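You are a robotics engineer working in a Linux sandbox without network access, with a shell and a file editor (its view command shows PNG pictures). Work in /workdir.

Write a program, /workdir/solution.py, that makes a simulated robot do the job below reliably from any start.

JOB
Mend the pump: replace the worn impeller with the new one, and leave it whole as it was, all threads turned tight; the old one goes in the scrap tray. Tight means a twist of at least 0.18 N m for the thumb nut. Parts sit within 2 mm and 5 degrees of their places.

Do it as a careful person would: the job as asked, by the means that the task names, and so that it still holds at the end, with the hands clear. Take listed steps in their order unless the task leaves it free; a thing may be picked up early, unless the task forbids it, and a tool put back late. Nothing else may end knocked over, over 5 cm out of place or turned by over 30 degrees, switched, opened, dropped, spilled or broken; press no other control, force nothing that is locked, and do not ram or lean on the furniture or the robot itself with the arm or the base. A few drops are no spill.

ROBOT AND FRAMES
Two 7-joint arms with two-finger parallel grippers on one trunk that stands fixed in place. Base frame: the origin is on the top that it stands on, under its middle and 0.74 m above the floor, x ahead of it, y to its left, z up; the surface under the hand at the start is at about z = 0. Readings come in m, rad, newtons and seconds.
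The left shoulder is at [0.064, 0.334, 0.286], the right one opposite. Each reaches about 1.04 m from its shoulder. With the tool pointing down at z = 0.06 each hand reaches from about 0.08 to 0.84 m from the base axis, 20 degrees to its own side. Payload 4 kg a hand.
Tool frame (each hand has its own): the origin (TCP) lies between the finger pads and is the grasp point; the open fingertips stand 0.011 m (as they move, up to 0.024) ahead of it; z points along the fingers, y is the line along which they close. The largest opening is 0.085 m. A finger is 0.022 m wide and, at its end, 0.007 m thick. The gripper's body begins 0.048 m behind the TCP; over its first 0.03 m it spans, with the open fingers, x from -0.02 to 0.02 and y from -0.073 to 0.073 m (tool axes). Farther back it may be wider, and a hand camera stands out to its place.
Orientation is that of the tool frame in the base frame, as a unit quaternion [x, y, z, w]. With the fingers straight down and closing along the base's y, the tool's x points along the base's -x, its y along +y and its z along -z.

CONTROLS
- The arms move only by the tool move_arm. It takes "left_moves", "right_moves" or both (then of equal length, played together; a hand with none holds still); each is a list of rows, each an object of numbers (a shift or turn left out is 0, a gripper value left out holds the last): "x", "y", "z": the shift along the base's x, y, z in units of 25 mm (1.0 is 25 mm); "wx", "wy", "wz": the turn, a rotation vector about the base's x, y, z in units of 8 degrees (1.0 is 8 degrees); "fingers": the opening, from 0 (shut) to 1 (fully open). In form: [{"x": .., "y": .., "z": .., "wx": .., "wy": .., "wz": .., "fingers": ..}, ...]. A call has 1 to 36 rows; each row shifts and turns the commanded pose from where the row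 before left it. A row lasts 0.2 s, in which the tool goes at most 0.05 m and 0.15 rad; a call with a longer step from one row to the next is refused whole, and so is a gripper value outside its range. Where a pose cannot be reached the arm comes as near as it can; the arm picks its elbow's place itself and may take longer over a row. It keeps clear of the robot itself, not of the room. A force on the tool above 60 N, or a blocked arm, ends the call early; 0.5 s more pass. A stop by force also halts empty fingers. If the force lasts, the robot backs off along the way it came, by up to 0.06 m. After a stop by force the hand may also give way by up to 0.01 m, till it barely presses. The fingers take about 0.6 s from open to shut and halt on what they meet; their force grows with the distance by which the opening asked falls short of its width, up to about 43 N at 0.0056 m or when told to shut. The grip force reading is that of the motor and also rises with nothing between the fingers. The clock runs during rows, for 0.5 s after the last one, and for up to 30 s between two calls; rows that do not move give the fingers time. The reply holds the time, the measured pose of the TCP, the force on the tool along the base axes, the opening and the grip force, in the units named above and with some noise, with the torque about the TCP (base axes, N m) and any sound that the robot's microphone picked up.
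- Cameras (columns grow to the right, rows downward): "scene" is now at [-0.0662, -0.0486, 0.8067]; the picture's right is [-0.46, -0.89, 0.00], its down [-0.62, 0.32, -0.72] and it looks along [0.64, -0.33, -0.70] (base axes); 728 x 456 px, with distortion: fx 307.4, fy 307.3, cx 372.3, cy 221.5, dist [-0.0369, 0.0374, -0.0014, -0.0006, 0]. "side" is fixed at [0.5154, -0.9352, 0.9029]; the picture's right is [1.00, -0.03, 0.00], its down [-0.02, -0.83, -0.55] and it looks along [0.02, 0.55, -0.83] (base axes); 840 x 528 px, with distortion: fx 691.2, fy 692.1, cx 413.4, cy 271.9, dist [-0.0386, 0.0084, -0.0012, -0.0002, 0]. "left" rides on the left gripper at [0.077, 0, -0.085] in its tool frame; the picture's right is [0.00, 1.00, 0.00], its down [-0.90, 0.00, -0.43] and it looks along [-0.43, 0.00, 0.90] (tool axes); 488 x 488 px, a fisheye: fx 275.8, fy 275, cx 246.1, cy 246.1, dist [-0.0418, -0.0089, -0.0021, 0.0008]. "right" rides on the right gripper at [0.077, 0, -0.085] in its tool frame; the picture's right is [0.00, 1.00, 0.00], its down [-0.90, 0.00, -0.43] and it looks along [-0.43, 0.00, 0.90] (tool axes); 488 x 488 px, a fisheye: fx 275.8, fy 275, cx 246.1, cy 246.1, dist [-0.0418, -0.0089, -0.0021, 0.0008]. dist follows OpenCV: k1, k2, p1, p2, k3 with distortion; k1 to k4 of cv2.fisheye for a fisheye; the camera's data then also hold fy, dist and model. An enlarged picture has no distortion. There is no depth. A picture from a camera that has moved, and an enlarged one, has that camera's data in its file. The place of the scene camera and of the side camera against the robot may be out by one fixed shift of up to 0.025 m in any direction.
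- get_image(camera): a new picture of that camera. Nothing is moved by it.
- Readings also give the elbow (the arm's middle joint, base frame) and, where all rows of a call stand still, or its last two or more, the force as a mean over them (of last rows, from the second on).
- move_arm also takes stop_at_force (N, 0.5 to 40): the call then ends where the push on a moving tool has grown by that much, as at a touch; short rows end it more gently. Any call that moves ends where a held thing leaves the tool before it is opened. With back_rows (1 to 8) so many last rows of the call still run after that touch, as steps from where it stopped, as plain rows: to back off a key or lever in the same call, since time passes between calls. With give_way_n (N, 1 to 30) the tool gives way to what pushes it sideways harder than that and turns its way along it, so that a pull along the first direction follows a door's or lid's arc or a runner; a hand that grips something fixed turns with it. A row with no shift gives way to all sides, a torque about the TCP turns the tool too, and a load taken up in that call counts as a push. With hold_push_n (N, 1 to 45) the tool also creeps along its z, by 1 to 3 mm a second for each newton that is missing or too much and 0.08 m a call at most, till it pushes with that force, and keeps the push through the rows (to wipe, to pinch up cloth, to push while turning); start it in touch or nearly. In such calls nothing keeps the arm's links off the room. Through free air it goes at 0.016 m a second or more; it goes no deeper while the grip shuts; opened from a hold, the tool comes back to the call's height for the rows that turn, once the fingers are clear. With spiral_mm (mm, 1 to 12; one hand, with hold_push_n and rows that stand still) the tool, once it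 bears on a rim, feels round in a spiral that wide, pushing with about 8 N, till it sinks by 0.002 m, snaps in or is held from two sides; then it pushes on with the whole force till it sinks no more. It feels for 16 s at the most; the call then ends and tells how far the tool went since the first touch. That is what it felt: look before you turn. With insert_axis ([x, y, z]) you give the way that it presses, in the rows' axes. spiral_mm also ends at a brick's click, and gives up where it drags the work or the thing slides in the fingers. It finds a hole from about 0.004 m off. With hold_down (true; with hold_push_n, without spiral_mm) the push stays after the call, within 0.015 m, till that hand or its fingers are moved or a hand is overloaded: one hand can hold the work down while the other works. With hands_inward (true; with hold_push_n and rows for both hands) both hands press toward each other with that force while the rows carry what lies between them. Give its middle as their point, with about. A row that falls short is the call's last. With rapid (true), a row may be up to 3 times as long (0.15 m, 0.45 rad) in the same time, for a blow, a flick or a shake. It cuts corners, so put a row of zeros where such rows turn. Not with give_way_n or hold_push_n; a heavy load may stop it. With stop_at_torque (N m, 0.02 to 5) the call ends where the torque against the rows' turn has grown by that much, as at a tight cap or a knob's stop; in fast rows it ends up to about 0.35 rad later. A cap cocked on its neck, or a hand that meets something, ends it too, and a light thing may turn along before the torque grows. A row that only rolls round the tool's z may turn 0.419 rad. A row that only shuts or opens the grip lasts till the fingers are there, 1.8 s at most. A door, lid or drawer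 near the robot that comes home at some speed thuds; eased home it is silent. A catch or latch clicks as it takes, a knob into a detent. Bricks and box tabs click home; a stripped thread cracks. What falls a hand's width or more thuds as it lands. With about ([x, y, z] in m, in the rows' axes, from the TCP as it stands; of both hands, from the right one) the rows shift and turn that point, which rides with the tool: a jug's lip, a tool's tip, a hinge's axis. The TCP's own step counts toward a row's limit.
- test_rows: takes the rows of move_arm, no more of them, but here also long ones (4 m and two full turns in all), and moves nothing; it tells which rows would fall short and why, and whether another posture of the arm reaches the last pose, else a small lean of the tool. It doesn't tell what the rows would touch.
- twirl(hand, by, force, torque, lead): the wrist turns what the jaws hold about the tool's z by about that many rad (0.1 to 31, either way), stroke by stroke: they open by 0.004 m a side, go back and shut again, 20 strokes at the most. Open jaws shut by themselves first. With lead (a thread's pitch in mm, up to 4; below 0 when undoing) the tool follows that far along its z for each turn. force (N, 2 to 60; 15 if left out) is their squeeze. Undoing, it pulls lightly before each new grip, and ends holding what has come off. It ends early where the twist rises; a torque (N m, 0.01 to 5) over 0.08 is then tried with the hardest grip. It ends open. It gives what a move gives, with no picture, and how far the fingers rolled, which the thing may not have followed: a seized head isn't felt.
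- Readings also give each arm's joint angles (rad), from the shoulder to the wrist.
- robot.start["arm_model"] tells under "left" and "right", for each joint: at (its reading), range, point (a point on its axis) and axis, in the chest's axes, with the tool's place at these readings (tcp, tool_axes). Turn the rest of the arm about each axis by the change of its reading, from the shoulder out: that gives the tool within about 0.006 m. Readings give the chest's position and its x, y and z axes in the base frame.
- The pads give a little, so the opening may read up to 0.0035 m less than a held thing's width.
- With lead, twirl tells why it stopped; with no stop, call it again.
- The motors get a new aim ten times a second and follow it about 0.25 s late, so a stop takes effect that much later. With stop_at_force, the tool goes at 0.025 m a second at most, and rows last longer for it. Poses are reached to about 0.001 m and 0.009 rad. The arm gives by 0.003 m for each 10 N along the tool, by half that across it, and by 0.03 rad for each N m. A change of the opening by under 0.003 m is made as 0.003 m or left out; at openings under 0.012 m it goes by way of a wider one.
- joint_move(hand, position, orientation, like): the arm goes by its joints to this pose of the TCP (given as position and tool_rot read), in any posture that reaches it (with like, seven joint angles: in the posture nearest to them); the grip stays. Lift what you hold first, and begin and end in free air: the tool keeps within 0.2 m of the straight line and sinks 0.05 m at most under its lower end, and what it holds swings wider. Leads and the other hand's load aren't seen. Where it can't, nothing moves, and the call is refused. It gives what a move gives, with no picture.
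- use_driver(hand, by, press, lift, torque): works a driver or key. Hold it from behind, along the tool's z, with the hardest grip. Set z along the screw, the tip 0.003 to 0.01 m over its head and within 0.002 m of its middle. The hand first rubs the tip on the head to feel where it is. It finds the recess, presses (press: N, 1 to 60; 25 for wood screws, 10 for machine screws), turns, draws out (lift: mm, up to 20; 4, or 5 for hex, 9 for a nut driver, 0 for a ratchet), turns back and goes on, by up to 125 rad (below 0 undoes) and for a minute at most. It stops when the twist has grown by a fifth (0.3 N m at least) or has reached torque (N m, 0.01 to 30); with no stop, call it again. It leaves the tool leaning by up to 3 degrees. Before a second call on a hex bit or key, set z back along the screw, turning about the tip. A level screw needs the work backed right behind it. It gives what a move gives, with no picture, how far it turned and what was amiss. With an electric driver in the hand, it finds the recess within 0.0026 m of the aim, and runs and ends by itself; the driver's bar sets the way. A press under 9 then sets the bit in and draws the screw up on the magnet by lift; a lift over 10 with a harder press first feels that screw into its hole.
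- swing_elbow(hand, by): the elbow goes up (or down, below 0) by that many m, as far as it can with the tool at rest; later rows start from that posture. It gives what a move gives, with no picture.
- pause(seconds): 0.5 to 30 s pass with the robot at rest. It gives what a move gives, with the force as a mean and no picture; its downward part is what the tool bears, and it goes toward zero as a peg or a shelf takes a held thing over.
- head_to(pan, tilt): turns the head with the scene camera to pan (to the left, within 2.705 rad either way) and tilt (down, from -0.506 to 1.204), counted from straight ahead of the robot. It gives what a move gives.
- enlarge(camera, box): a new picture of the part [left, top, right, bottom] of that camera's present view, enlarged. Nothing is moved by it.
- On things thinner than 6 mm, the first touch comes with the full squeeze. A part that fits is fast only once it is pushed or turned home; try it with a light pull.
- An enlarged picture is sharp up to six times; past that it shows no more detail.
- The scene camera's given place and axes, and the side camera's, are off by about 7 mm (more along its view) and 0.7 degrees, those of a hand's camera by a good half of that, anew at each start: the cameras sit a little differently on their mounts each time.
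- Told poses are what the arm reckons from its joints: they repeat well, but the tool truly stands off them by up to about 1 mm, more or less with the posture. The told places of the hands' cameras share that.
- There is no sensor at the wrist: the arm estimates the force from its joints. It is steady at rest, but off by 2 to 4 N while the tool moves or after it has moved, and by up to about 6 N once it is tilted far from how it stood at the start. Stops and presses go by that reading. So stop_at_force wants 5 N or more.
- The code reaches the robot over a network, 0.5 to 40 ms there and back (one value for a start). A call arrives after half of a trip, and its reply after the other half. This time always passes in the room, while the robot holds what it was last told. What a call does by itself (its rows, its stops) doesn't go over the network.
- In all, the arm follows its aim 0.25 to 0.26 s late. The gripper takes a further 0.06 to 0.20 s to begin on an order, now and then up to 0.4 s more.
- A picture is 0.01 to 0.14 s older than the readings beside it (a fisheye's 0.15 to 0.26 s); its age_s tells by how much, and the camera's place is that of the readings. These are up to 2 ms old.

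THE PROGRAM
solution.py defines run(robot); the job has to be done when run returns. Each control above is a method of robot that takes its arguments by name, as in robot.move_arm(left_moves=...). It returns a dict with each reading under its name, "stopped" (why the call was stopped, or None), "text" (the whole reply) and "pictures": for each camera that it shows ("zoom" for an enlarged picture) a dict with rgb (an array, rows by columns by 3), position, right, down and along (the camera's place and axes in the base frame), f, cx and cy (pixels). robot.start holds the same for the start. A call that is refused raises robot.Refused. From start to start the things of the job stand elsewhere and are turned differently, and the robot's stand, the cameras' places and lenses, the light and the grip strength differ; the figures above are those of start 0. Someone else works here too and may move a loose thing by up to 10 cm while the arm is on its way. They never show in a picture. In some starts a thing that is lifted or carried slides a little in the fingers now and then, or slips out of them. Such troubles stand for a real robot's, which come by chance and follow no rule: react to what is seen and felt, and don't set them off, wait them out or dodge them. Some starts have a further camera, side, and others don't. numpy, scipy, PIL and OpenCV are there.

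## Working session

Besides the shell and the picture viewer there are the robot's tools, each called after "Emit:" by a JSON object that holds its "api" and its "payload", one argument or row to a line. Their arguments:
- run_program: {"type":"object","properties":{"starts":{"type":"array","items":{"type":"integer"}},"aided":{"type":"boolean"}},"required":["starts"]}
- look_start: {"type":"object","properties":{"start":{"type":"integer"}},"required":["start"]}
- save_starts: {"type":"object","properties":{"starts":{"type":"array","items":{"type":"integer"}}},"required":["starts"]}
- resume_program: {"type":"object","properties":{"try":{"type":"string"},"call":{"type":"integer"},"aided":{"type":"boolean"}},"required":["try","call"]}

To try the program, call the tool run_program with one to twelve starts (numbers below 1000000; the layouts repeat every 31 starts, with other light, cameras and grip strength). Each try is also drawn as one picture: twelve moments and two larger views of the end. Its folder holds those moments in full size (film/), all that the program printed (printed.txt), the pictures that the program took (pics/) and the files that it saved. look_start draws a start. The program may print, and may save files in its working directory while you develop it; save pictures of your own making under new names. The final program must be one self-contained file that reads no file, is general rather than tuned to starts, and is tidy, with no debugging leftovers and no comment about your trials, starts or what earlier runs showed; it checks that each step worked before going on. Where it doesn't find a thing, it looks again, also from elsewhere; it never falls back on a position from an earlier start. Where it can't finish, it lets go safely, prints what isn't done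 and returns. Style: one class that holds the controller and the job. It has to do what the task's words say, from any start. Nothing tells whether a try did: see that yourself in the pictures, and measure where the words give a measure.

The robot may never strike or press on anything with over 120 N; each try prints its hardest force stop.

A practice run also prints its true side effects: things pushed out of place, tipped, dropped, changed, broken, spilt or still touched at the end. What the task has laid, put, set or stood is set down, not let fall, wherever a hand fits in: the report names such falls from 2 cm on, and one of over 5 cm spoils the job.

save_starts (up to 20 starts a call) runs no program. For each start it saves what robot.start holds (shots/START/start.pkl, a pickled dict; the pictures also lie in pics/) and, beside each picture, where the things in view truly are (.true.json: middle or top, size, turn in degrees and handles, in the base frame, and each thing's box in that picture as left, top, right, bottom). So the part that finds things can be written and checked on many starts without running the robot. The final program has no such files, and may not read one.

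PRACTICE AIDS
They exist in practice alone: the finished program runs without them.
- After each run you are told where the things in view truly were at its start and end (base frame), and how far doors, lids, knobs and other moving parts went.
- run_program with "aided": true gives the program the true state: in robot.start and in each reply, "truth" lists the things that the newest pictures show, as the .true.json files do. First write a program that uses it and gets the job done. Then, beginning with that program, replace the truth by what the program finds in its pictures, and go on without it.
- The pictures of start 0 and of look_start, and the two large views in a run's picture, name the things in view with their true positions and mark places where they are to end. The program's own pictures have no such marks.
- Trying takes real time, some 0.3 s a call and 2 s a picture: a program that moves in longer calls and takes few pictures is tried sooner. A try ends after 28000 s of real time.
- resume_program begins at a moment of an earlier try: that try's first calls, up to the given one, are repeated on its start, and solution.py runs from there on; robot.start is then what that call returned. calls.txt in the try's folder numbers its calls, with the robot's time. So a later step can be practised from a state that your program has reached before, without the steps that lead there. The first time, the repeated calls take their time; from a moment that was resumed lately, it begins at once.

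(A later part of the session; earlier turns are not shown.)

```bash
cd /workdir && wc -l src/*.py && cat src/a_geom.py
```

```text
  482 src/a_geom.py
  190 src/b_parts.py
   76 src/c_spy.py
  905 src/d_job.py
 1653 total
from contextlib import suppress
from functools import lru_cache
from itertools import product

import cv2
import numpy as np
from scipy.spatial import ConvexHull
from scipy.spatial.transform import Rotation

MM = 0.001
CELL = 4 * MM
UP = np.array([0.0, 0.0, 1.0])
DOWN = np.diag([-1.0, 1.0, -1.0])


# ---------------------------------------------------------------- frames

def turn(vector):
    """The rotation matrix of a rotation vector."""
    return Rotation.from_rotvec(np.asarray(vector, float)).as_matrix()


def turn_of(matrix):
    """The rotation vector of a rotation matrix."""
    return Rotation.from_matrix(matrix).as_rotvec()


def frame(place=(0, 0, 0), axes=np.eye(3)):
    pose = np.eye(4)
    pose[:3, :3], pose[:3, 3] = axes, place
    return pose


def level(place, yaw=0.0):
    return frame(place, turn(UP * yaw))


def apply(pose, points):
    return np.asarray(points, float) @ pose[:3, :3].T + pose[:3, 3]


def inverse(pose):
    return frame(-pose[:3, :3].T @ pose[:3, 3], pose[:3, :3].T)


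def shifted(pose, by):
    return frame(pose[:3, 3] + by, pose[:3, :3])


def yaw_of(pose):
    return np.arctan2(pose[1, 0] - pose[0, 1], pose[0, 0] + pose[1, 1])


def heading(tool):
    """The yaw of a tool that points more or less down."""
    return yaw_of(tool @ frame(axes=DOWN))


def pointing_down(place, yaw, lean=0.0):
    """A tool pose; a positive lean raises the camera's side."""
    return frame(place, turn(UP * yaw) @ DOWN @ turn([0, lean, 0]))


def between(start, end):
    """The shift and the rotation vector that lead from one pose to another."""
    return (end - start)[:3, 3], turn_of(end[:3, :3] @ start[:3, :3].T)


def row_of(shift, turning):
    """A row for move_arm from a shift in m and a rotation vector in rad."""
    return dict(zip(("x", "y", "z", "wx", "wy", "wz"), np.r_[shift / 0.025, turning / np.radians(8)].tolist()))


def swing(start, end):
    """The shortest rotation that takes one direction to another."""
    axis = np.cross(start, end)
    return turn(unit(axis) * np.arctan2(norm(axis), start @ end))


def tilt_of(pose):
    return np.arccos(np.clip(pose[2, 2], -1, 1))


def wrap(angle):
    return (angle + np.pi) % (2 * np.pi) - np.pi


def unit(vectors):
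    return vectors / (np.linalg.norm(vectors, axis=-1, keepdims=True) + 1e-12)


def norm(vector):
    return float(np.linalg.norm(vector))


def best(results):
    """Of results that begin with their score, the one that scores highest."""
    return max(results, key=lambda result: result[0])


# ---------------------------------------------------------------- solids

def solid(points, colour, marks=True):
    """A convex solid from corner points in mm; `marks` tells whether its edges are fit to measure by."""
    points = np.asarray(points, float) * MM
    hull = ConvexHull(points)
    planes = hull.equations
    face, corner = np.indices(hull.neighbors.shape).reshape(2, -1)
    other = hull.neighbors.ravel()
    real = (face < other) & ((planes[face, :3] * planes[other, :3]).sum(1) < 0.99999)
    face, corner, other = face[real], corner[real], other[real]
    middle = (points.min(0) + points.max(0)) / 2
    return dict(points=points, colour=colour, marks=marks, middle=middle,
                radius=np.linalg.norm(points - middle, axis=1).max(),
                planes=np.unique(planes.round(7), axis=0),
                ends=np.c_[hull.simplices[face, (corner + 1) % 3], hull.simplices[face, (corner + 2) % 3]],
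                sides=np.stack([planes[face, :3], planes[other, :3]], 1))


def block(x, y, z):
    return np.array([(i, j, k) for i in x for j in y for k in z], float)


def drum(*rings, at=(0, 0), sides=40):
    """Corner points of a round body given as (radius, height) rings."""
    angle = np.arange(sides) * 2 * np.pi / sides
    grow = 2 / (1 + np.cos(np.pi / sides))
    return np.vstack([np.c_[at[0] + r * grow * np.cos(angle), at[1] + r * grow * np.sin(angle), np.full(sides, z)]
                      for r, z in rings])


def spun(points, degrees):
    return points @ turn(UP * np.radians(degrees)).T


def cast(origin, rays, bodies):
    """For each ray the distance, colour, normal and body index of the first of (solids, pose) that it meets."""
    depth = np.full(len(rays), np.inf)
    colour, normal = np.zeros((2, len(rays), 3))
    owner = np.full(len(rays), -1)
    for index, (solids, pose) in enumerate(bodies):
        start, ways = apply(inverse(pose), origin), rays @ pose[:3, :3]
        for part in solids:
            to = part["middle"] - start
            near = np.flatnonzero(to @ to - (ways @ to) ** 2 < part["radius"] ** 2)
            if not len(near):
                continue
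            rate = ways[near] @ part["planes"][:, :3].T
            reach = -(part["planes"][:, :3] @ start + part["planes"][:, 3]) / np.where(rate == 0, 1e-12, rate)
            entries = np.where(rate < 0, reach, -np.inf)
            entry = entries.max(1)
            hit = (entry > 0) & (entry < np.where(rate >= 0, reach, np.inf).min(1)) & (entry < depth[near])
            near = near[hit]
            depth[near], colour[near], owner[near] = entry[hit], part["colour"], index
            normal[near] = part["planes"][entries[hit].argmax(1), :3] @ pose[:3, :3].T
    return depth, colour, normal, owner


def distance(points, bodies):
    """For each point a lower bound of its distance from the bodies (below 0 inside)."""
    gap = np.full(len(points), np.inf)
    for solids, pose in bodies:
        local = apply(inverse(pose), points)
        for part in solids:
            gap = np.minimum(gap, (local @ part["planes"][:, :3].T + part["planes"][:, 3]).max(1))
    return gap


def joined(bodies):
    """The solids of several (solids, pose) as one body."""
    return [solid(apply(pose, part["points"]) / MM, part["colour"], part["marks"])
            for solids, pose in bodies for part in solids]


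def corners(solids):
    return np.vstack([part["points"] for part in solids])


def lowest(solids, pose):
    return apply(pose, corners(solids))[:, 2].min()


def skin(solids):
    """Points along all edges of a body."""
    return np.vstack([np.linspace(*part["points"][part["ends"].T], 9).reshape(-1, 3) for part in solids])


# ---------------------------------------------------------------- pictures

def picture(data, mount=np.eye(4), own=(), light=1.0):
    """A camera's picture, evened out for the light, with its corrected pose and the robot's own bodies in view."""
    axes = Rotation.from_matrix(np.array([data["right"], data["down"], data["along"]], float).T).as_matrix()
    told = frame(data["position"], axes)
    return dict(rgb=(data["rgb"] / light).astype(np.float32), told=told, pose=told @ mount, own=list(own),
                focal=np.array([data["f"], data.get("fy", data["f"])]), centre=np.array([data["cx"], data["cy"]]),
                dist=np.array(data.get("dist", np.zeros(5)), float), fisheye=data.get("model") == "fisheye")


def project(pic, points):
    local = apply(inverse(pic["pose"]), np.reshape(points, (-1, 3)))
    k = pic["dist"]
    if pic["fisheye"]:
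        radius = np.hypot(local[:, 0], local[:, 1]) + 1e-12
        angle = np.arctan2(radius, local[:, 2])
        bent = angle * np.polyval([*k[3::-1], 1], np.minimum(angle, 1.5) ** 2)
        flat = local[:, :2] * (bent / radius)[:, None]
    else:
        flat = np.clip(local[:, :2] / np.maximum(local[:, 2:], 1e-6), -9, 9)
        x, y = flat.T
        rr = x * x + y * y
        flat = (flat * np.polyval([k[4], k[1], k[0], 1], np.minimum(rr, 3))[:, None]
                + np.c_[2 * k[2] * x * y + k[3] * (rr + 2 * x * x), 2 * k[3] * x * y + k[2] * (rr + 2 * y * y)])
    return flat * pic["focal"] + pic["centre"]


def rays_of(pic, pixels):
    flat = (np.reshape(pixels, (-1, 2)) - pic["centre"]) / pic["focal"]
    if pic["fisheye"]:
        bent = np.linalg.norm(flat, axis=1) + 1e-12
        angle = bent
        for _ in range(8):
            angle = bent / np.polyval([*pic["dist"][3::-1], 1], np.minimum(angle, 1.5) ** 2)
        local = np.c_[flat * (np.sin(angle) / bent)[:, None], np.cos(angle)]
    else:
        flat = cv2.undistortPoints(flat[:, None], np.eye(3), pic["dist"])[:, 0]
        local = unit(np.c_[flat, np.ones(len(flat))])
    return local @ pic["pose"][:3, :3].T


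def inside(pic, pixels, margin=2):
    height, width = pic["rgb"].shape[:2]
    within = ((pixels >= margin) & (pixels <= [width - 1 - margin, height - 1 - margin])).all(-1)
    if pic["fisheye"]:
        within &= np.linalg.norm(pixels - pic["centre"], axis=-1) < 0.56 * width - margin
    return within


def sample(image, pixels):
    pixels = np.asarray(pixels, np.float32)
    return cv2.remap(image, pixels[..., 0], pixels[..., 1], cv2.INTER_LINEAR, borderMode=cv2.BORDER_REPLICATE)


def pixel_size(pic, point):
    return norm(point - pic["pose"][:3, 3]) / pic["focal"][0]


# ---------------------------------------------------------------- fitting a model's edges to pictures

def outline(pic, solids, pose, others, ground):
    """Points on the edges that a body shows in a picture, with their normals and the colour step across them."""
    eye = pic["pose"][:3, 3]
    local_eye = apply(inverse(pose), eye)
    size = pixel_size(pic, apply(pose, solids[0]["middle"]))
    points, ways = [], []
    for part in solids:
        if not part["marks"]:
            continue
        a, b = part["points"][part["ends"].T]
        facing = (part["sides"] * (local_eye - a)[:, None]).sum(2) > 0
        crease = (part["sides"][:, 0] * part["sides"][:, 1]).sum(1) < 0.8
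        shown = np.flatnonzero((facing[:, 0] != facing[:, 1]) | (facing.all(1) & crease))
        counts = np.ceil(np.linalg.norm(b - a, axis=1)[shown] / (5 * size)).astype(int)
        edge = np.repeat(shown, counts)
        share = (np.arange(len(edge)) - np.repeat(np.cumsum(counts) - counts, counts) + 0.5) / np.repeat(counts, counts)
        points.append(a[edge] + share[:, None] * (b - a)[edge])
        ways.append(unit(b - a)[edge])
    points, ways = apply(pose, np.vstack(points)), np.vstack(ways) @ pose[:3, :3].T
    pixels = project(pic, points)
    along = project(pic, points + ways * size) - pixels
    keep = inside(pic, pixels, 4) & (np.linalg.norm(along, axis=1) > 0.15)
    bodies = [(solids, pose), *others, *pic["own"]]
    depth = cast(eye, unit(points - eye), bodies)[0]
    keep &= depth > np.linalg.norm(points - eye, axis=1) - 0.25 * MM
    points, pixels, across = points[keep], pixels[keep], unit(along[keep]) @ [[0, 1], [-1, 0]]
    if not len(points):
        return points, pixels, across, np.zeros((0, 3))
    near, far = (cast(eye, rays_of(pic, pixels + side * across), bodies) for side in (-1.2, 1.2))
    for hit in (near, far):
        hit[1][hit[3] < 0] = ground
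    step = np.log(far[1] + 15) - np.log(near[1] + 15)
    jump = np.abs(np.minimum(near[0], 9) - np.minimum(far[0], 9)) > 4 * MM + 6 * size
    keep = (np.linalg.norm(step, axis=1) > 0.1) | ((near[2] * far[2]).sum(1) < 0.8) | jump
    return points[keep], pixels[keep], across[keep], step[keep]


def edge_offsets(pic, pixels, across, step, reach):
    """How far along its normal each outline point has to go to the best edge within `reach` px, and its weight."""
    span = np.arange(-int(reach) - 2, int(reach) + 3)
    line = pixels[:, None] + span[None, :, None] * across[:, None]
    along = across @ [[0, 1], [-1, 0]]
    profile = sum(sample(pic["rgb"], line + side * along[:, None]) for side in (-2, -1, 0, 1, 2)) / 5
    slope = profile[:, 2:] - profile[:, :-2]
    strength = np.linalg.norm(slope, axis=2)
    contrast = strength / np.sqrt(profile[:, 1:-1].mean(2) + 12)
    expected = np.linalg.norm(step, axis=1) > 0.25
    agree = (unit(slope) * unit(step)[:, None]).sum(2)
    merit = np.sqrt(contrast) * np.where(expected[:, None], np.clip(0.75 + agree, 0.3, 1), 1)
    merit *= np.exp(-0.7 * (span[1:-1] / reach) ** 2)
    peak = (strength[:, 1:-1] >= strength[:, :-2]) & (strength[:, 1:-1] > strength[:, 2:])
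    edge = np.where(peak, merit[:, 1:-1], 0).argmax(1) + 1
    rows = np.arange(len(edge))
    low, mid, high = (strength[rows, edge + i] for i in (-1, 0, 1))
    offset = span[1:-1][edge] + np.clip(0.5 * (low - high) / (low - 2 * mid + high - 1e-6), -0.5, 0.5)
    weight = np.clip((contrast[rows, edge] - 0.5) / 2.5, 0, 1) * peak.any(1) * np.where(expected, 1, 0.5)
    return offset, weight


def fit(solids, pose, pics, sigma, ground, others=(), reach=4 * MM, axes=np.eye(3), mount=None):
    """Fits a body's pose to its edges in the pictures.

    sigma: how far the pose may be off, along and about `axes`. With `mount`, the camera's mount is
    fitted as well, in place. Returns the share of the outline that lies on an edge, and the pose.
    """
    prior, moved = pose, np.zeros(12)
    spread = np.r_[sigma, [4 * MM] * 3, [0.008] * 3] if mount is not None else np.r_[sigma, [1e-9] * 6]
    share = 0.0
    for shrink in (1, 1, 0.6, 0.4, 0.25, 0.15, 0.1, 0):
        rows, gaps, weights, widths, sure = [], [], [], [], []
        for pic in pics:
            points, pixels, across, step = outline(pic, solids, pose, others, ground)
            if len(points) < 8:
                continue
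            size = pixel_size(pic, points.mean(0))
            width = max(3.0, reach * shrink / size)
            offset, weight = edge_offsets(pic, pixels, across, step, width)
            pull = np.stack([((project(pic, points + d) - pixels) * across).sum(1) for d in np.eye(3) * 1e-5], 1) / 1e-5
            seen, local_pull = apply(inverse(pic["pose"]), points), pull @ pic["pose"][:3, :3]
            rows.append(np.c_[pull @ axes, np.cross(points - pose[:3, 3], pull) @ axes,
                              -local_pull, -np.cross(seen, local_pull)])
            gaps.append(offset)
            weights.append(weight)
            widths.append(np.full(len(offset), width))
            sure.append((np.abs(offset) < max(1.2, 0.45 * MM / size)) & (weight > 0.04))
        if not rows:
            return 0.0, prior
        rows, gaps, weights, widths, sure = (np.concatenate(x) for x in (rows, gaps, weights, widths, sure))
        share = sure.sum() / max(len(sure), 25)
        change = np.zeros(12)
        for soft in (1.0, 0.6, 0.4, 0.3, 0.25):
            trust = weights / (1 + ((gaps - rows @ change) / (soft * widths)) ** 2) ** 2 / (0.5 * widths) ** 2
            scaled = rows * spread
            change = spread * np.linalg.solve(scaled.T @ (scaled * trust[:, None]) + np.eye(12),
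                                              scaled.T @ (gaps * trust) - moved / spread)
        moved += change
        pose = frame(pose[:3, 3] + axes @ change[:3], turn(axes @ change[3:6]) @ pose[:3, :3])
        if mount is not None:
            mount[:] = mount @ frame(change[6:9], turn(change[9:]))
            for pic in pics:
                pic["pose"] = pic["told"] @ mount
    return share, pose


# ---------------------------------------------------------------- searching a picture for a model

def tones(rgb):
    """Brightness and two hue values, on a scale on which a change of the light is a small shift."""
    values = (np.log(rgb + 15) @ [[0.2, 1, -0.5], [0.2, 0, 1], [0.2, -1, -0.5]]).astype(np.float32)
    return cv2.GaussianBlur(values, (0, 0), 0.7) if values.ndim == 3 else values


def favour(seen, own, behind):
    """From -1 to 1: how far colours that are seen match one of `own` rather than `behind`, in shade or glare."""
    seen = tones(seen)
    errors = [np.min([(((seen - tones(np.hypot(colour, glare)) + [0.1, 0, 0]) / [0.25, 0.08, 0.08]) ** 2).sum(1)
                      + glare / 30 for glare in (0, 40, 70, 100, 130)], 0) for colour in (behind, *own)]
    return np.clip((np.minimum(errors[0], 25) - np.min(errors[1:], 0)) / 2, -1, 1)


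def likeness(solids, pose, pic, ground, others=()):
    """From -1 to 1: how far the body's upper faces show its own colours rather than those of what is behind it."""
    eye, box = pic["pose"][:3, 3], project(pic, apply(pose, corners(solids)))
    pixels = np.dstack(np.meshgrid(*np.linspace(box.min(0), box.max(0), 50).T)).reshape(-1, 2)
    pixels = pixels[inside(pic, pixels)]
    if len(pixels) < 100:
        return 0.0
    rays = rays_of(pic, pixels)
    front, back = cast(eye, rays, [(solids, pose)]), cast(eye, rays, [*others, *pic["own"]])
    back[1][back[3] < 0] = ground
    votes = favour(sample(pic["rgb"], pixels[None])[0], [front[1]], back[1])
    votes *= (front[0] < back[0]) & (front[2][:, 2] > 0.4)
    return votes.sum() / max(np.abs(votes).sum(), 50)


def evidence(solids, pic, ground, others):
    """The picture with, for each pixel from 0 to 1, how far it shows the body rather than the known things."""
    height, width = pic["rgb"].shape[:2]
    small = cv2.resize(pic["rgb"], (width // 2, height // 2), interpolation=cv2.INTER_AREA)
    pixels = np.indices(small.shape[1::-1]).T.reshape(-1, 2) * 2 + 0.5
    _, behind, _, owner = cast(pic["pose"][:3, 3], rays_of(pic, pixels), others)
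    behind[owner < 0] = ground
    votes = favour(small.reshape(-1, 3), {part["colour"] for part in solids}, behind).astype(np.float32)
    return dict(pic, rgb=cv2.resize(np.maximum(votes, 0).reshape(small.shape[:2]), (width, height)))


def grid(middle, cell, count):
    """A level square of (2 * count + 1)^2 points; the first index runs along x."""
    x, y = np.mgrid[-count:count + 1, -count:count + 1] * cell
    return middle + np.dstack([x, y, 0 * x])


def colours_at(pic, points, others):
    """The picture's colours at a grid of points, and where these are in view and not hidden by known bodies."""
    eye, flat = pic["pose"][:3, 3], points.reshape(-1, 3)
    pixels = project(pic, flat)
    shown = inside(pic, pixels) & (cast(eye, unit(flat - eye), [*others, *pic["own"]])[3] < 0)
    return sample(pic["rgb"], pixels.reshape(*points.shape[:2], 2)), shown.reshape(points.shape[:2])


def heights_of(bodies, points):
    """The height of the bodies' upper surface at a grid of points; nan beside them."""
    eye = points.mean((0, 1)) + 50 * UP
    rays = unit(points.reshape(-1, 3) - eye)
    depth = cast(eye, rays, bodies)[0]
    return np.where(np.isfinite(depth), eye[2] + rays[:, 2] * depth, np.nan).reshape(points.shape[:2])


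def gaps_to(taken):
    """For each cell of a map, its distance from the nearest taken cell."""
    return cv2.distanceTransform((~taken).astype(np.uint8), cv2.DIST_L2, 5) * CELL


def light_on(pic, solids, pose):
    """How much brighter than its model a body shows in a picture, for red, green and blue."""
    eye, points = pic["pose"][:3, 3], grid(pose[:3, 3], 0.004, 40)
    seen, shown = colours_at(pic, points, [])
    _, colour, normal, _ = cast(eye, unit(points[shown] - eye), [(solids, pose)])
    lit = (normal[:, 2] > 0.7) & (colour.mean(1) > 100)
    return np.median(seen[shown][lit] / colour[lit], 0)


def by_colour(patch, shown, colour, mask):
    """How well a rendering's colours match a patch of a picture, in any light, for each shift between them."""
    patch, model, mask = tones(np.where(shown[..., None], patch, 120)), tones(colour), mask.astype(np.float32)
    brighter = cv2.matchTemplate(patch[..., 0].copy(), mask, cv2.TM_CCORR) - (model[..., 0] * mask).sum()
    error = cv2.matchTemplate(patch, model, cv2.TM_SQDIFF, mask=mask) - 0.9 * brighter ** 2 / mask.sum()
    return 1 - error / (model[mask > 0].var(0).sum() * mask.sum())


def by_shape(patch, shown, _, mask):
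    """How far a rendering's silhouette overlaps a patch of evidence, for each shift between them."""
    patch, mask = np.where(shown, patch, 0.3).astype(np.float32), mask.astype(np.float32)
    about = cv2.dilate(mask, cv2.getStructuringElement(cv2.MORPH_ELLIPSE, (13, 13))) - mask
    within, beside = (cv2.matchTemplate(patch, shape, cv2.TM_CCORR) for shape in (mask, about))
    return within / (mask.sum() + beside)


def search(solids, rests, pic, middle, radius, compare, least=-np.inf):
    """Slides renderings of a body in its resting poses over a picture; returns (score, pose), best first.

    A spot where a pose scores under `least` is given up.
    """
    eye, points = pic["pose"][:3, 3], np.vstack([apply(rest, corners(solids)) for rest in rests])
    extent = np.linalg.norm(points[:, :2], axis=1).max()
    cell, stride = extent / 13, max(0.05, 0.4 * extent)
    half, slide, found = 20, int(stride / cell) + 1, []
    for spot in grid(np.r_[middle[:2], 0], 2 * stride, int(radius / stride / 2 + 0.5)).reshape(-1, 3):
        centre = spot + UP * (points[:, 2].min() + points[:, 2].max()) / 2
        if norm((spot - middle)[:2]) > radius + stride:
            continue
        patch, shown = colours_at(pic, grid(centre, cell, half + slide), [])
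        if shown[half:-half, half:-half].mean() < 0.05:
            continue
        rays = unit(grid(centre, cell, half).reshape(-1, 3) - eye)
        for rest in rests:
            _, colour, normal, owner = cast(eye, rays, [(solids, shifted(rest, spot))])
            mask = (owner == 0).reshape(2 * half + 1, -1)
            colour = np.where(mask[..., None], (colour * (0.75 + 0.25 * normal[:, 2:])).reshape(*mask.shape, 3), 120)
            score = compare(patch, shown, colour, mask)
            top = np.unravel_index(score.argmax(), score.shape)
            if score[top] < least:
                break
            found.append((float(score[top]), shifted(rest, spot + np.r_[np.array(top) - slide, 0] * cell)))
    return sorted(found, key=lambda hit: -hit[0])


def apart(hits, gap):
    """The best hit of each place."""
    kept = []
    for score, pose in hits:
        if all(norm((pose - other)[:2, 3]) > gap for _, other in kept):
            kept.append((score, pose))
    return kept
```

```bash
cd /workdir && cat src/b_parts.py
```

```text
# ---------------------------------------------------------------- the things of the job (mm)
# The pump's frame has its origin on the table under the shaft, x along the board and y along the outlet.

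WOOD, BLACK, GREY, RED = (143, 117, 81), (43, 41, 39), (133, 132, 130), (144, 45, 34)
CREAM, BROWN, STEEL, HOLE = (169, 165, 152), (112, 72, 38), (150, 148, 145), (22, 22, 22)
BRASS = (190, 140, 25)
STUDS = ((-50, -13.4), (50, -13.4))


def pump_solids():
    parts = [solid(block((-85, 85), (-55, 55), (0, 16)), WOOD),
             solid(block((-21, 21), (-51, -20), (19, 51)), (168, 157, 118)),
             solid(block((-32, 32), (-22, 22), (16, 50)), (60, 57, 54), marks=False),
             solid(drum((34, 66), (34, 72)), BLACK),
             solid(drum((30, 72), (30, 75)), RED),
             solid(drum((26, 74), (26, 75.05)), HOLE),
             solid(drum((25, 74), (25, 79)), BLACK, marks=False),
             solid(drum((6, 78), (6, 80), sides=20), STEEL),
             solid(drum((2.5, 78), (2.5, 93.2), (1.7, 94), sides=16), STEEL)]
    for x, y in STUDS:
        parts += [solid(block((0.64 * x, 0.98 * x), (-30, 30), (16, 49)), WOOD),
                  solid(block((0, x), (y - 7, y + 7), (66, 72)), BLACK),
                  solid(drum((7.5, 66), (7.5, 75), at=(x, y), sides=20), BLACK),
                  solid(drum((3, 74), (3, 122), (2, 123), at=(x, y), sides=16), STEEL)]
    return parts


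def housing_solids():
    parts = [solid(drum((29.1, 0), (29.1, 34)), GREY),
             solid(drum((14, 30), (14, 64)), GREY),
             solid(drum((15, 56), (15, 60)), GREY),
             solid(drum((11.5, 60), (11.5, 64.05)), HOLE),
             solid(drum((26, -0.05), (26, 4)), (95, 95, 95)),
             solid(drum((10.5, 20), (10.5, 61), at=(0, -17), sides=24) @ turn([-np.pi / 2, 0, 0]).T, GREY)]
    for x, y in STUDS:
        parts += [solid(drum((7.5, 0), (7.5, 34), at=(x, y), sides=24), GREY),
                  solid(drum((3.5, -0.05), (3.5, 34.05), at=(x, y), sides=16), HOLE),
                  solid(spun(block((0.5 * x, 0.94 * x), (-1.5, 1.5), (4, 33.9)), -0.3 * x), GREY)]
    return parts


def nut_solids():
    ridge = np.vstack([spun(block((-r, r), (0,), (3, 14)), angle) for r, angle in ((12.1, -15), (13, 0), (12.1, 15))])
    return ([solid(spun(ridge, angle), BLACK) for angle in range(0, 180, 30)]
            + [solid(drum((8, 0), (8, 3.5), sides=24), BRASS), solid(drum((3.2, -0.05), (3.2, 14.05), sides=12), HOLE)])


def impeller_solids(colour):
    return ([solid(drum((20, 0), (20, 3)), colour), solid(drum((7, 1), (7, 25), sides=24), colour)]
            + [solid(spun(block((-20, 20), (-1.2, 1.2), (1, 14.4)), angle), colour) for angle in (0, 90)])


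def tray_solids():
    parts = [solid(block((-57, 57), (-42, 42), (0, 4)), RED, marks=False)]
    for thick, angle in product((0.1, 3), (0, 180)):
        parts += [solid(spun(wall, angle), RED, marks=thick < 1) for wall in
                  (block((-56, 56), (44.5 - thick, 44.5), (0, 25)), block((59.5 - thick, 59.5), (-41, 41), (0, 25)))]
    return parts


def finger_reach(width):
    """How far the fingertips stand ahead of the TCP at this opening."""
    return 0.024 - 0.013 * (width / 0.085) ** 2


@lru_cache
def gripper_solids(width):
    """The gripper with its camera and wrist, in the tool frame."""
    half, tip = width / 2 / MM, finger_reach(width) / MM
    pad = block((-11.3, 11.3), (half, half + 7.8), (tip - 38, tip + 0.3))
    link = np.vstack([block((-8, 8), (half + 5, half + 11), (tip - 12,)),
                      block((-15, 15), (half + 1, half + 30), (tip - 48,)),
                      block((-15, 15), (40, 58 + 0.35 * half), (-80,))])
    knuckle = np.vstack([block((-20, 20), (half + 1, half + 14), (tip - 41,)), block((-20, 20), (5, 20), (-80,))])
    shapes = [spun(shape, angle) for shape in (pad, link, knuckle) for angle in (0, 180)]
    shapes += [np.vstack([block((-20, 20), (-38, 38), (-48,)), drum((40, -110), (48, -300), sides=12)]),
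               block((40, 105), (-22, 22), (-125, -89)), block((-65, 85), (-45, 45), (-185, -130))]
    return [solid(shape, BLACK, marks=False) for shape in shapes]


@lru_cache
def gripper_points(width):
    """Points along the gripper's edges and all over the side of it that faces ahead, in the tool frame."""
    points = grid(np.zeros(3), 5 * MM, 22)
    points[..., 2] = heights_of([(gripper_solids(width), np.eye(4))], points)
    return np.vstack([points[np.isfinite(points[..., 2])], skin(gripper_solids(width))])


def resting(solids, tilt, side, yaws):
    """The poses of a body that lies on the table, tilted by so many degrees with that side of it on top."""
    up = spun(turn([0, np.radians(tilt), 0]) @ UP, side)
    axes = swing(up, UP) if tilt < 180 else DOWN
    points = corners(solids) @ axes.T
    middle = axes @ UP * corners(solids)[:, 2].max() / 2
    return [level((0, 0, 0), yaw) @ frame(-np.r_[middle[:2], points[:, 2].min()], axes) for yaw in np.radians(yaws)]


def part(solids, yaws, seat=(0, 0, 0), grip=0, holds=((0, 0, 0),), spins=(0,), tipped=()):
    """What is known of a thing.

    yaws: those to search for; seat: its place on the pump; grip: the TCP's height over its foot;
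    holds: its round stretches (from, to, width), the usual one first; spins: turns about its axis that a
    fit starts from; tipped: (tilt, side) of the ways in which it may lie after a fall.
    """
    points = corners(solids)
    return dict(solids=solids, seat=level(np.array(seat) * MM), grip=grip * MM, holds=np.array(holds) * MM,
                width=holds[0][2] * MM, spins=np.radians(spins), upright=resting(solids, 0, 0, yaws),
                tipped=[pose for tilt, side in tipped
                        for pose in resting(solids, tilt, side, range(0, 360, 20) if tilt < 180 else yaws)],
                radius=np.linalg.norm(points[:, :2], axis=1).max(), height=points[:, 2].max())


NUTS = ("first nut", "second nut")
PARTS = {"pump": part(pump_solids(), range(0, 360, 20)),
         "tray": part(tray_solids(), range(0, 180, 15)),
         "housing": part(housing_solids(), range(0, 360, 15), (0, 0, 75), 60, ((38, 64, 28), (2, 32, 58)),
                         (0, 8, -8),
                         tipped=((128, -39), (128, -141), (90, -33), (90, -147), (90, 90), (117, 90), (145, 30),
                                 (145, 150), (180, 0))),
         **{name: part(impeller_solids(colour), (0,), (0, 0, 80), 39.5, ((15, 25, 14), (0, 3, 40)), (0, 30, 60),
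                       tipped=((127, 45), (90, 0), (180, 0)))
            for name, colour in (("worn impeller", BROWN), ("new impeller", CREAM))},
         **{name: part(nut_solids(), (0,), (*stud, 109), 24.8, ((3, 14, 25.5),), (0, 10, 20),
                       tipped=((90, 15), (180, 0)))
            for name, stud in zip(NUTS, STUDS)}}
WHOLE = joined([(PARTS[name]["solids"], PARTS[name]["seat"] @ level((0, 0, 0), np.radians(15) * (name in NUTS)))
                for name in ("pump", "housing", *NUTS)])
PITCH = 1 * MM
THREAD = 6 * MM
LOBE = np.radians(30)
LEANS = np.radians(np.arange(-36, 55, 9))


def middle_of(name, pose):
    return apply(pose, UP * PARTS[name]["height"] / 2)


def righting(axis):
    """The tool's lean that brings a held thing with this axis (in the tool frame) nearest to upright, and the rest."""
    angle = np.arctan2(axis[0], -axis[2])
    lean = np.clip(angle, LEANS[0], LEANS[-1])
    return lean, abs(angle - lean)


def leaning_grasps(name, pose):
    """Ways to grip a thing however it lies, as (tool pose, width).

    First come those that hold well and from which the thing can be set down nearest to upright.
    """
    kind, axis = PARTS[name], pose[:3, 2]
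    points = apply(pose, skin(kind["solids"]))
    yaws = np.arctan2(axis[1], axis[0]) + np.radians(range(0, 360, 20))
    offsets = np.array(list(product(range(-12, 13), (0,), range(0, 14)))) * MM
    found = []
    for (low, high, width), yaw, lean in product(kind["holds"], yaws, LEANS):
        axes = pointing_down((0, 0, 0), yaw, lean)[:3, :3]
        askew, (lean_after, rest) = abs(axis @ axes[:, 1]), righting(axis @ axes)
        if askew > 0.42:
            continue
        up_after = axes @ pointing_down((0, 0, 0), 0, lean_after)[2, :3]
        line, across = apply(pose, np.outer(np.linspace(low, high, 9), UP)), np.cross(axis, axes[:, 1]) * 3 * MM
        tips = line[4] + offsets @ axes.T
        touched = (np.vstack([line - across, line + across]) - tips[:, None]) @ axes
        covered = ((np.abs(touched[..., 0]) < 10.5 * MM) & (touched[..., 2] < -0.5 * MM)).mean(1)
        free, free_after = (tips @ up - 11 * MM * abs(np.sin(tilt)) - (points @ up).min()
                            for up, tilt in ((UP, lean), (up_after, lean_after)))
        merit = (covered + 20 * np.minimum(offsets[:, 2], 7 * MM) - 10 * np.abs(offsets[:, 0]) - 8 * askew ** 2
                 + 150 * np.minimum(free_after - MM / 2, 0) - 3 * max(rest, 0.3) - 0.3 * (abs(lean) + abs(lean_after)))
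        local = (points - line[4]) @ axes
        beside = local[np.abs(np.abs(local[:, 1]) - width / 2 - 8 * MM) < 6.5 * MM] - offsets[:, None]
        blocked = ((np.abs(beside[..., 0]) < 12 * MM) & (beside[..., 2] < MM / 2)).any(1)
        usable = np.flatnonzero((covered > 0.35) & (free > MM) & (free_after > -3 * MM) & ~blocked)
        found += [(merit[i], frame(tips[i] - axes[:, 2] * finger_reach(width), axes), width)
                  for i in usable[np.argsort(-merit[usable])][:24:6]]
    return [(grasp, width) for _, grasp, width in sorted(found, key=lambda option: -option[0])]


def squared(name, pose):
    """How a thing at this pose in the tool frame sits once the pads have squared it up between them."""
    middle, axis = middle_of(name, pose), pose[:3, 2]
    return frame(middle * [1, 0, 1], swing(axis, unit(axis * [1, 0, 1]))) @ shifted(pose, -middle)


def settled(name, pose, floor):
    """The pose in which a thing comes to rest that is let go like this, just above a floor."""
    if tilt_of(pose) < 0.8:
        return frame(np.r_[middle_of(name, pose)[:2], floor], swing(pose[:3, 2], UP) @ pose[:3, :3])
    return shifted(pose, UP * (floor - lowest(PARTS[name]["solids"], pose)))
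```

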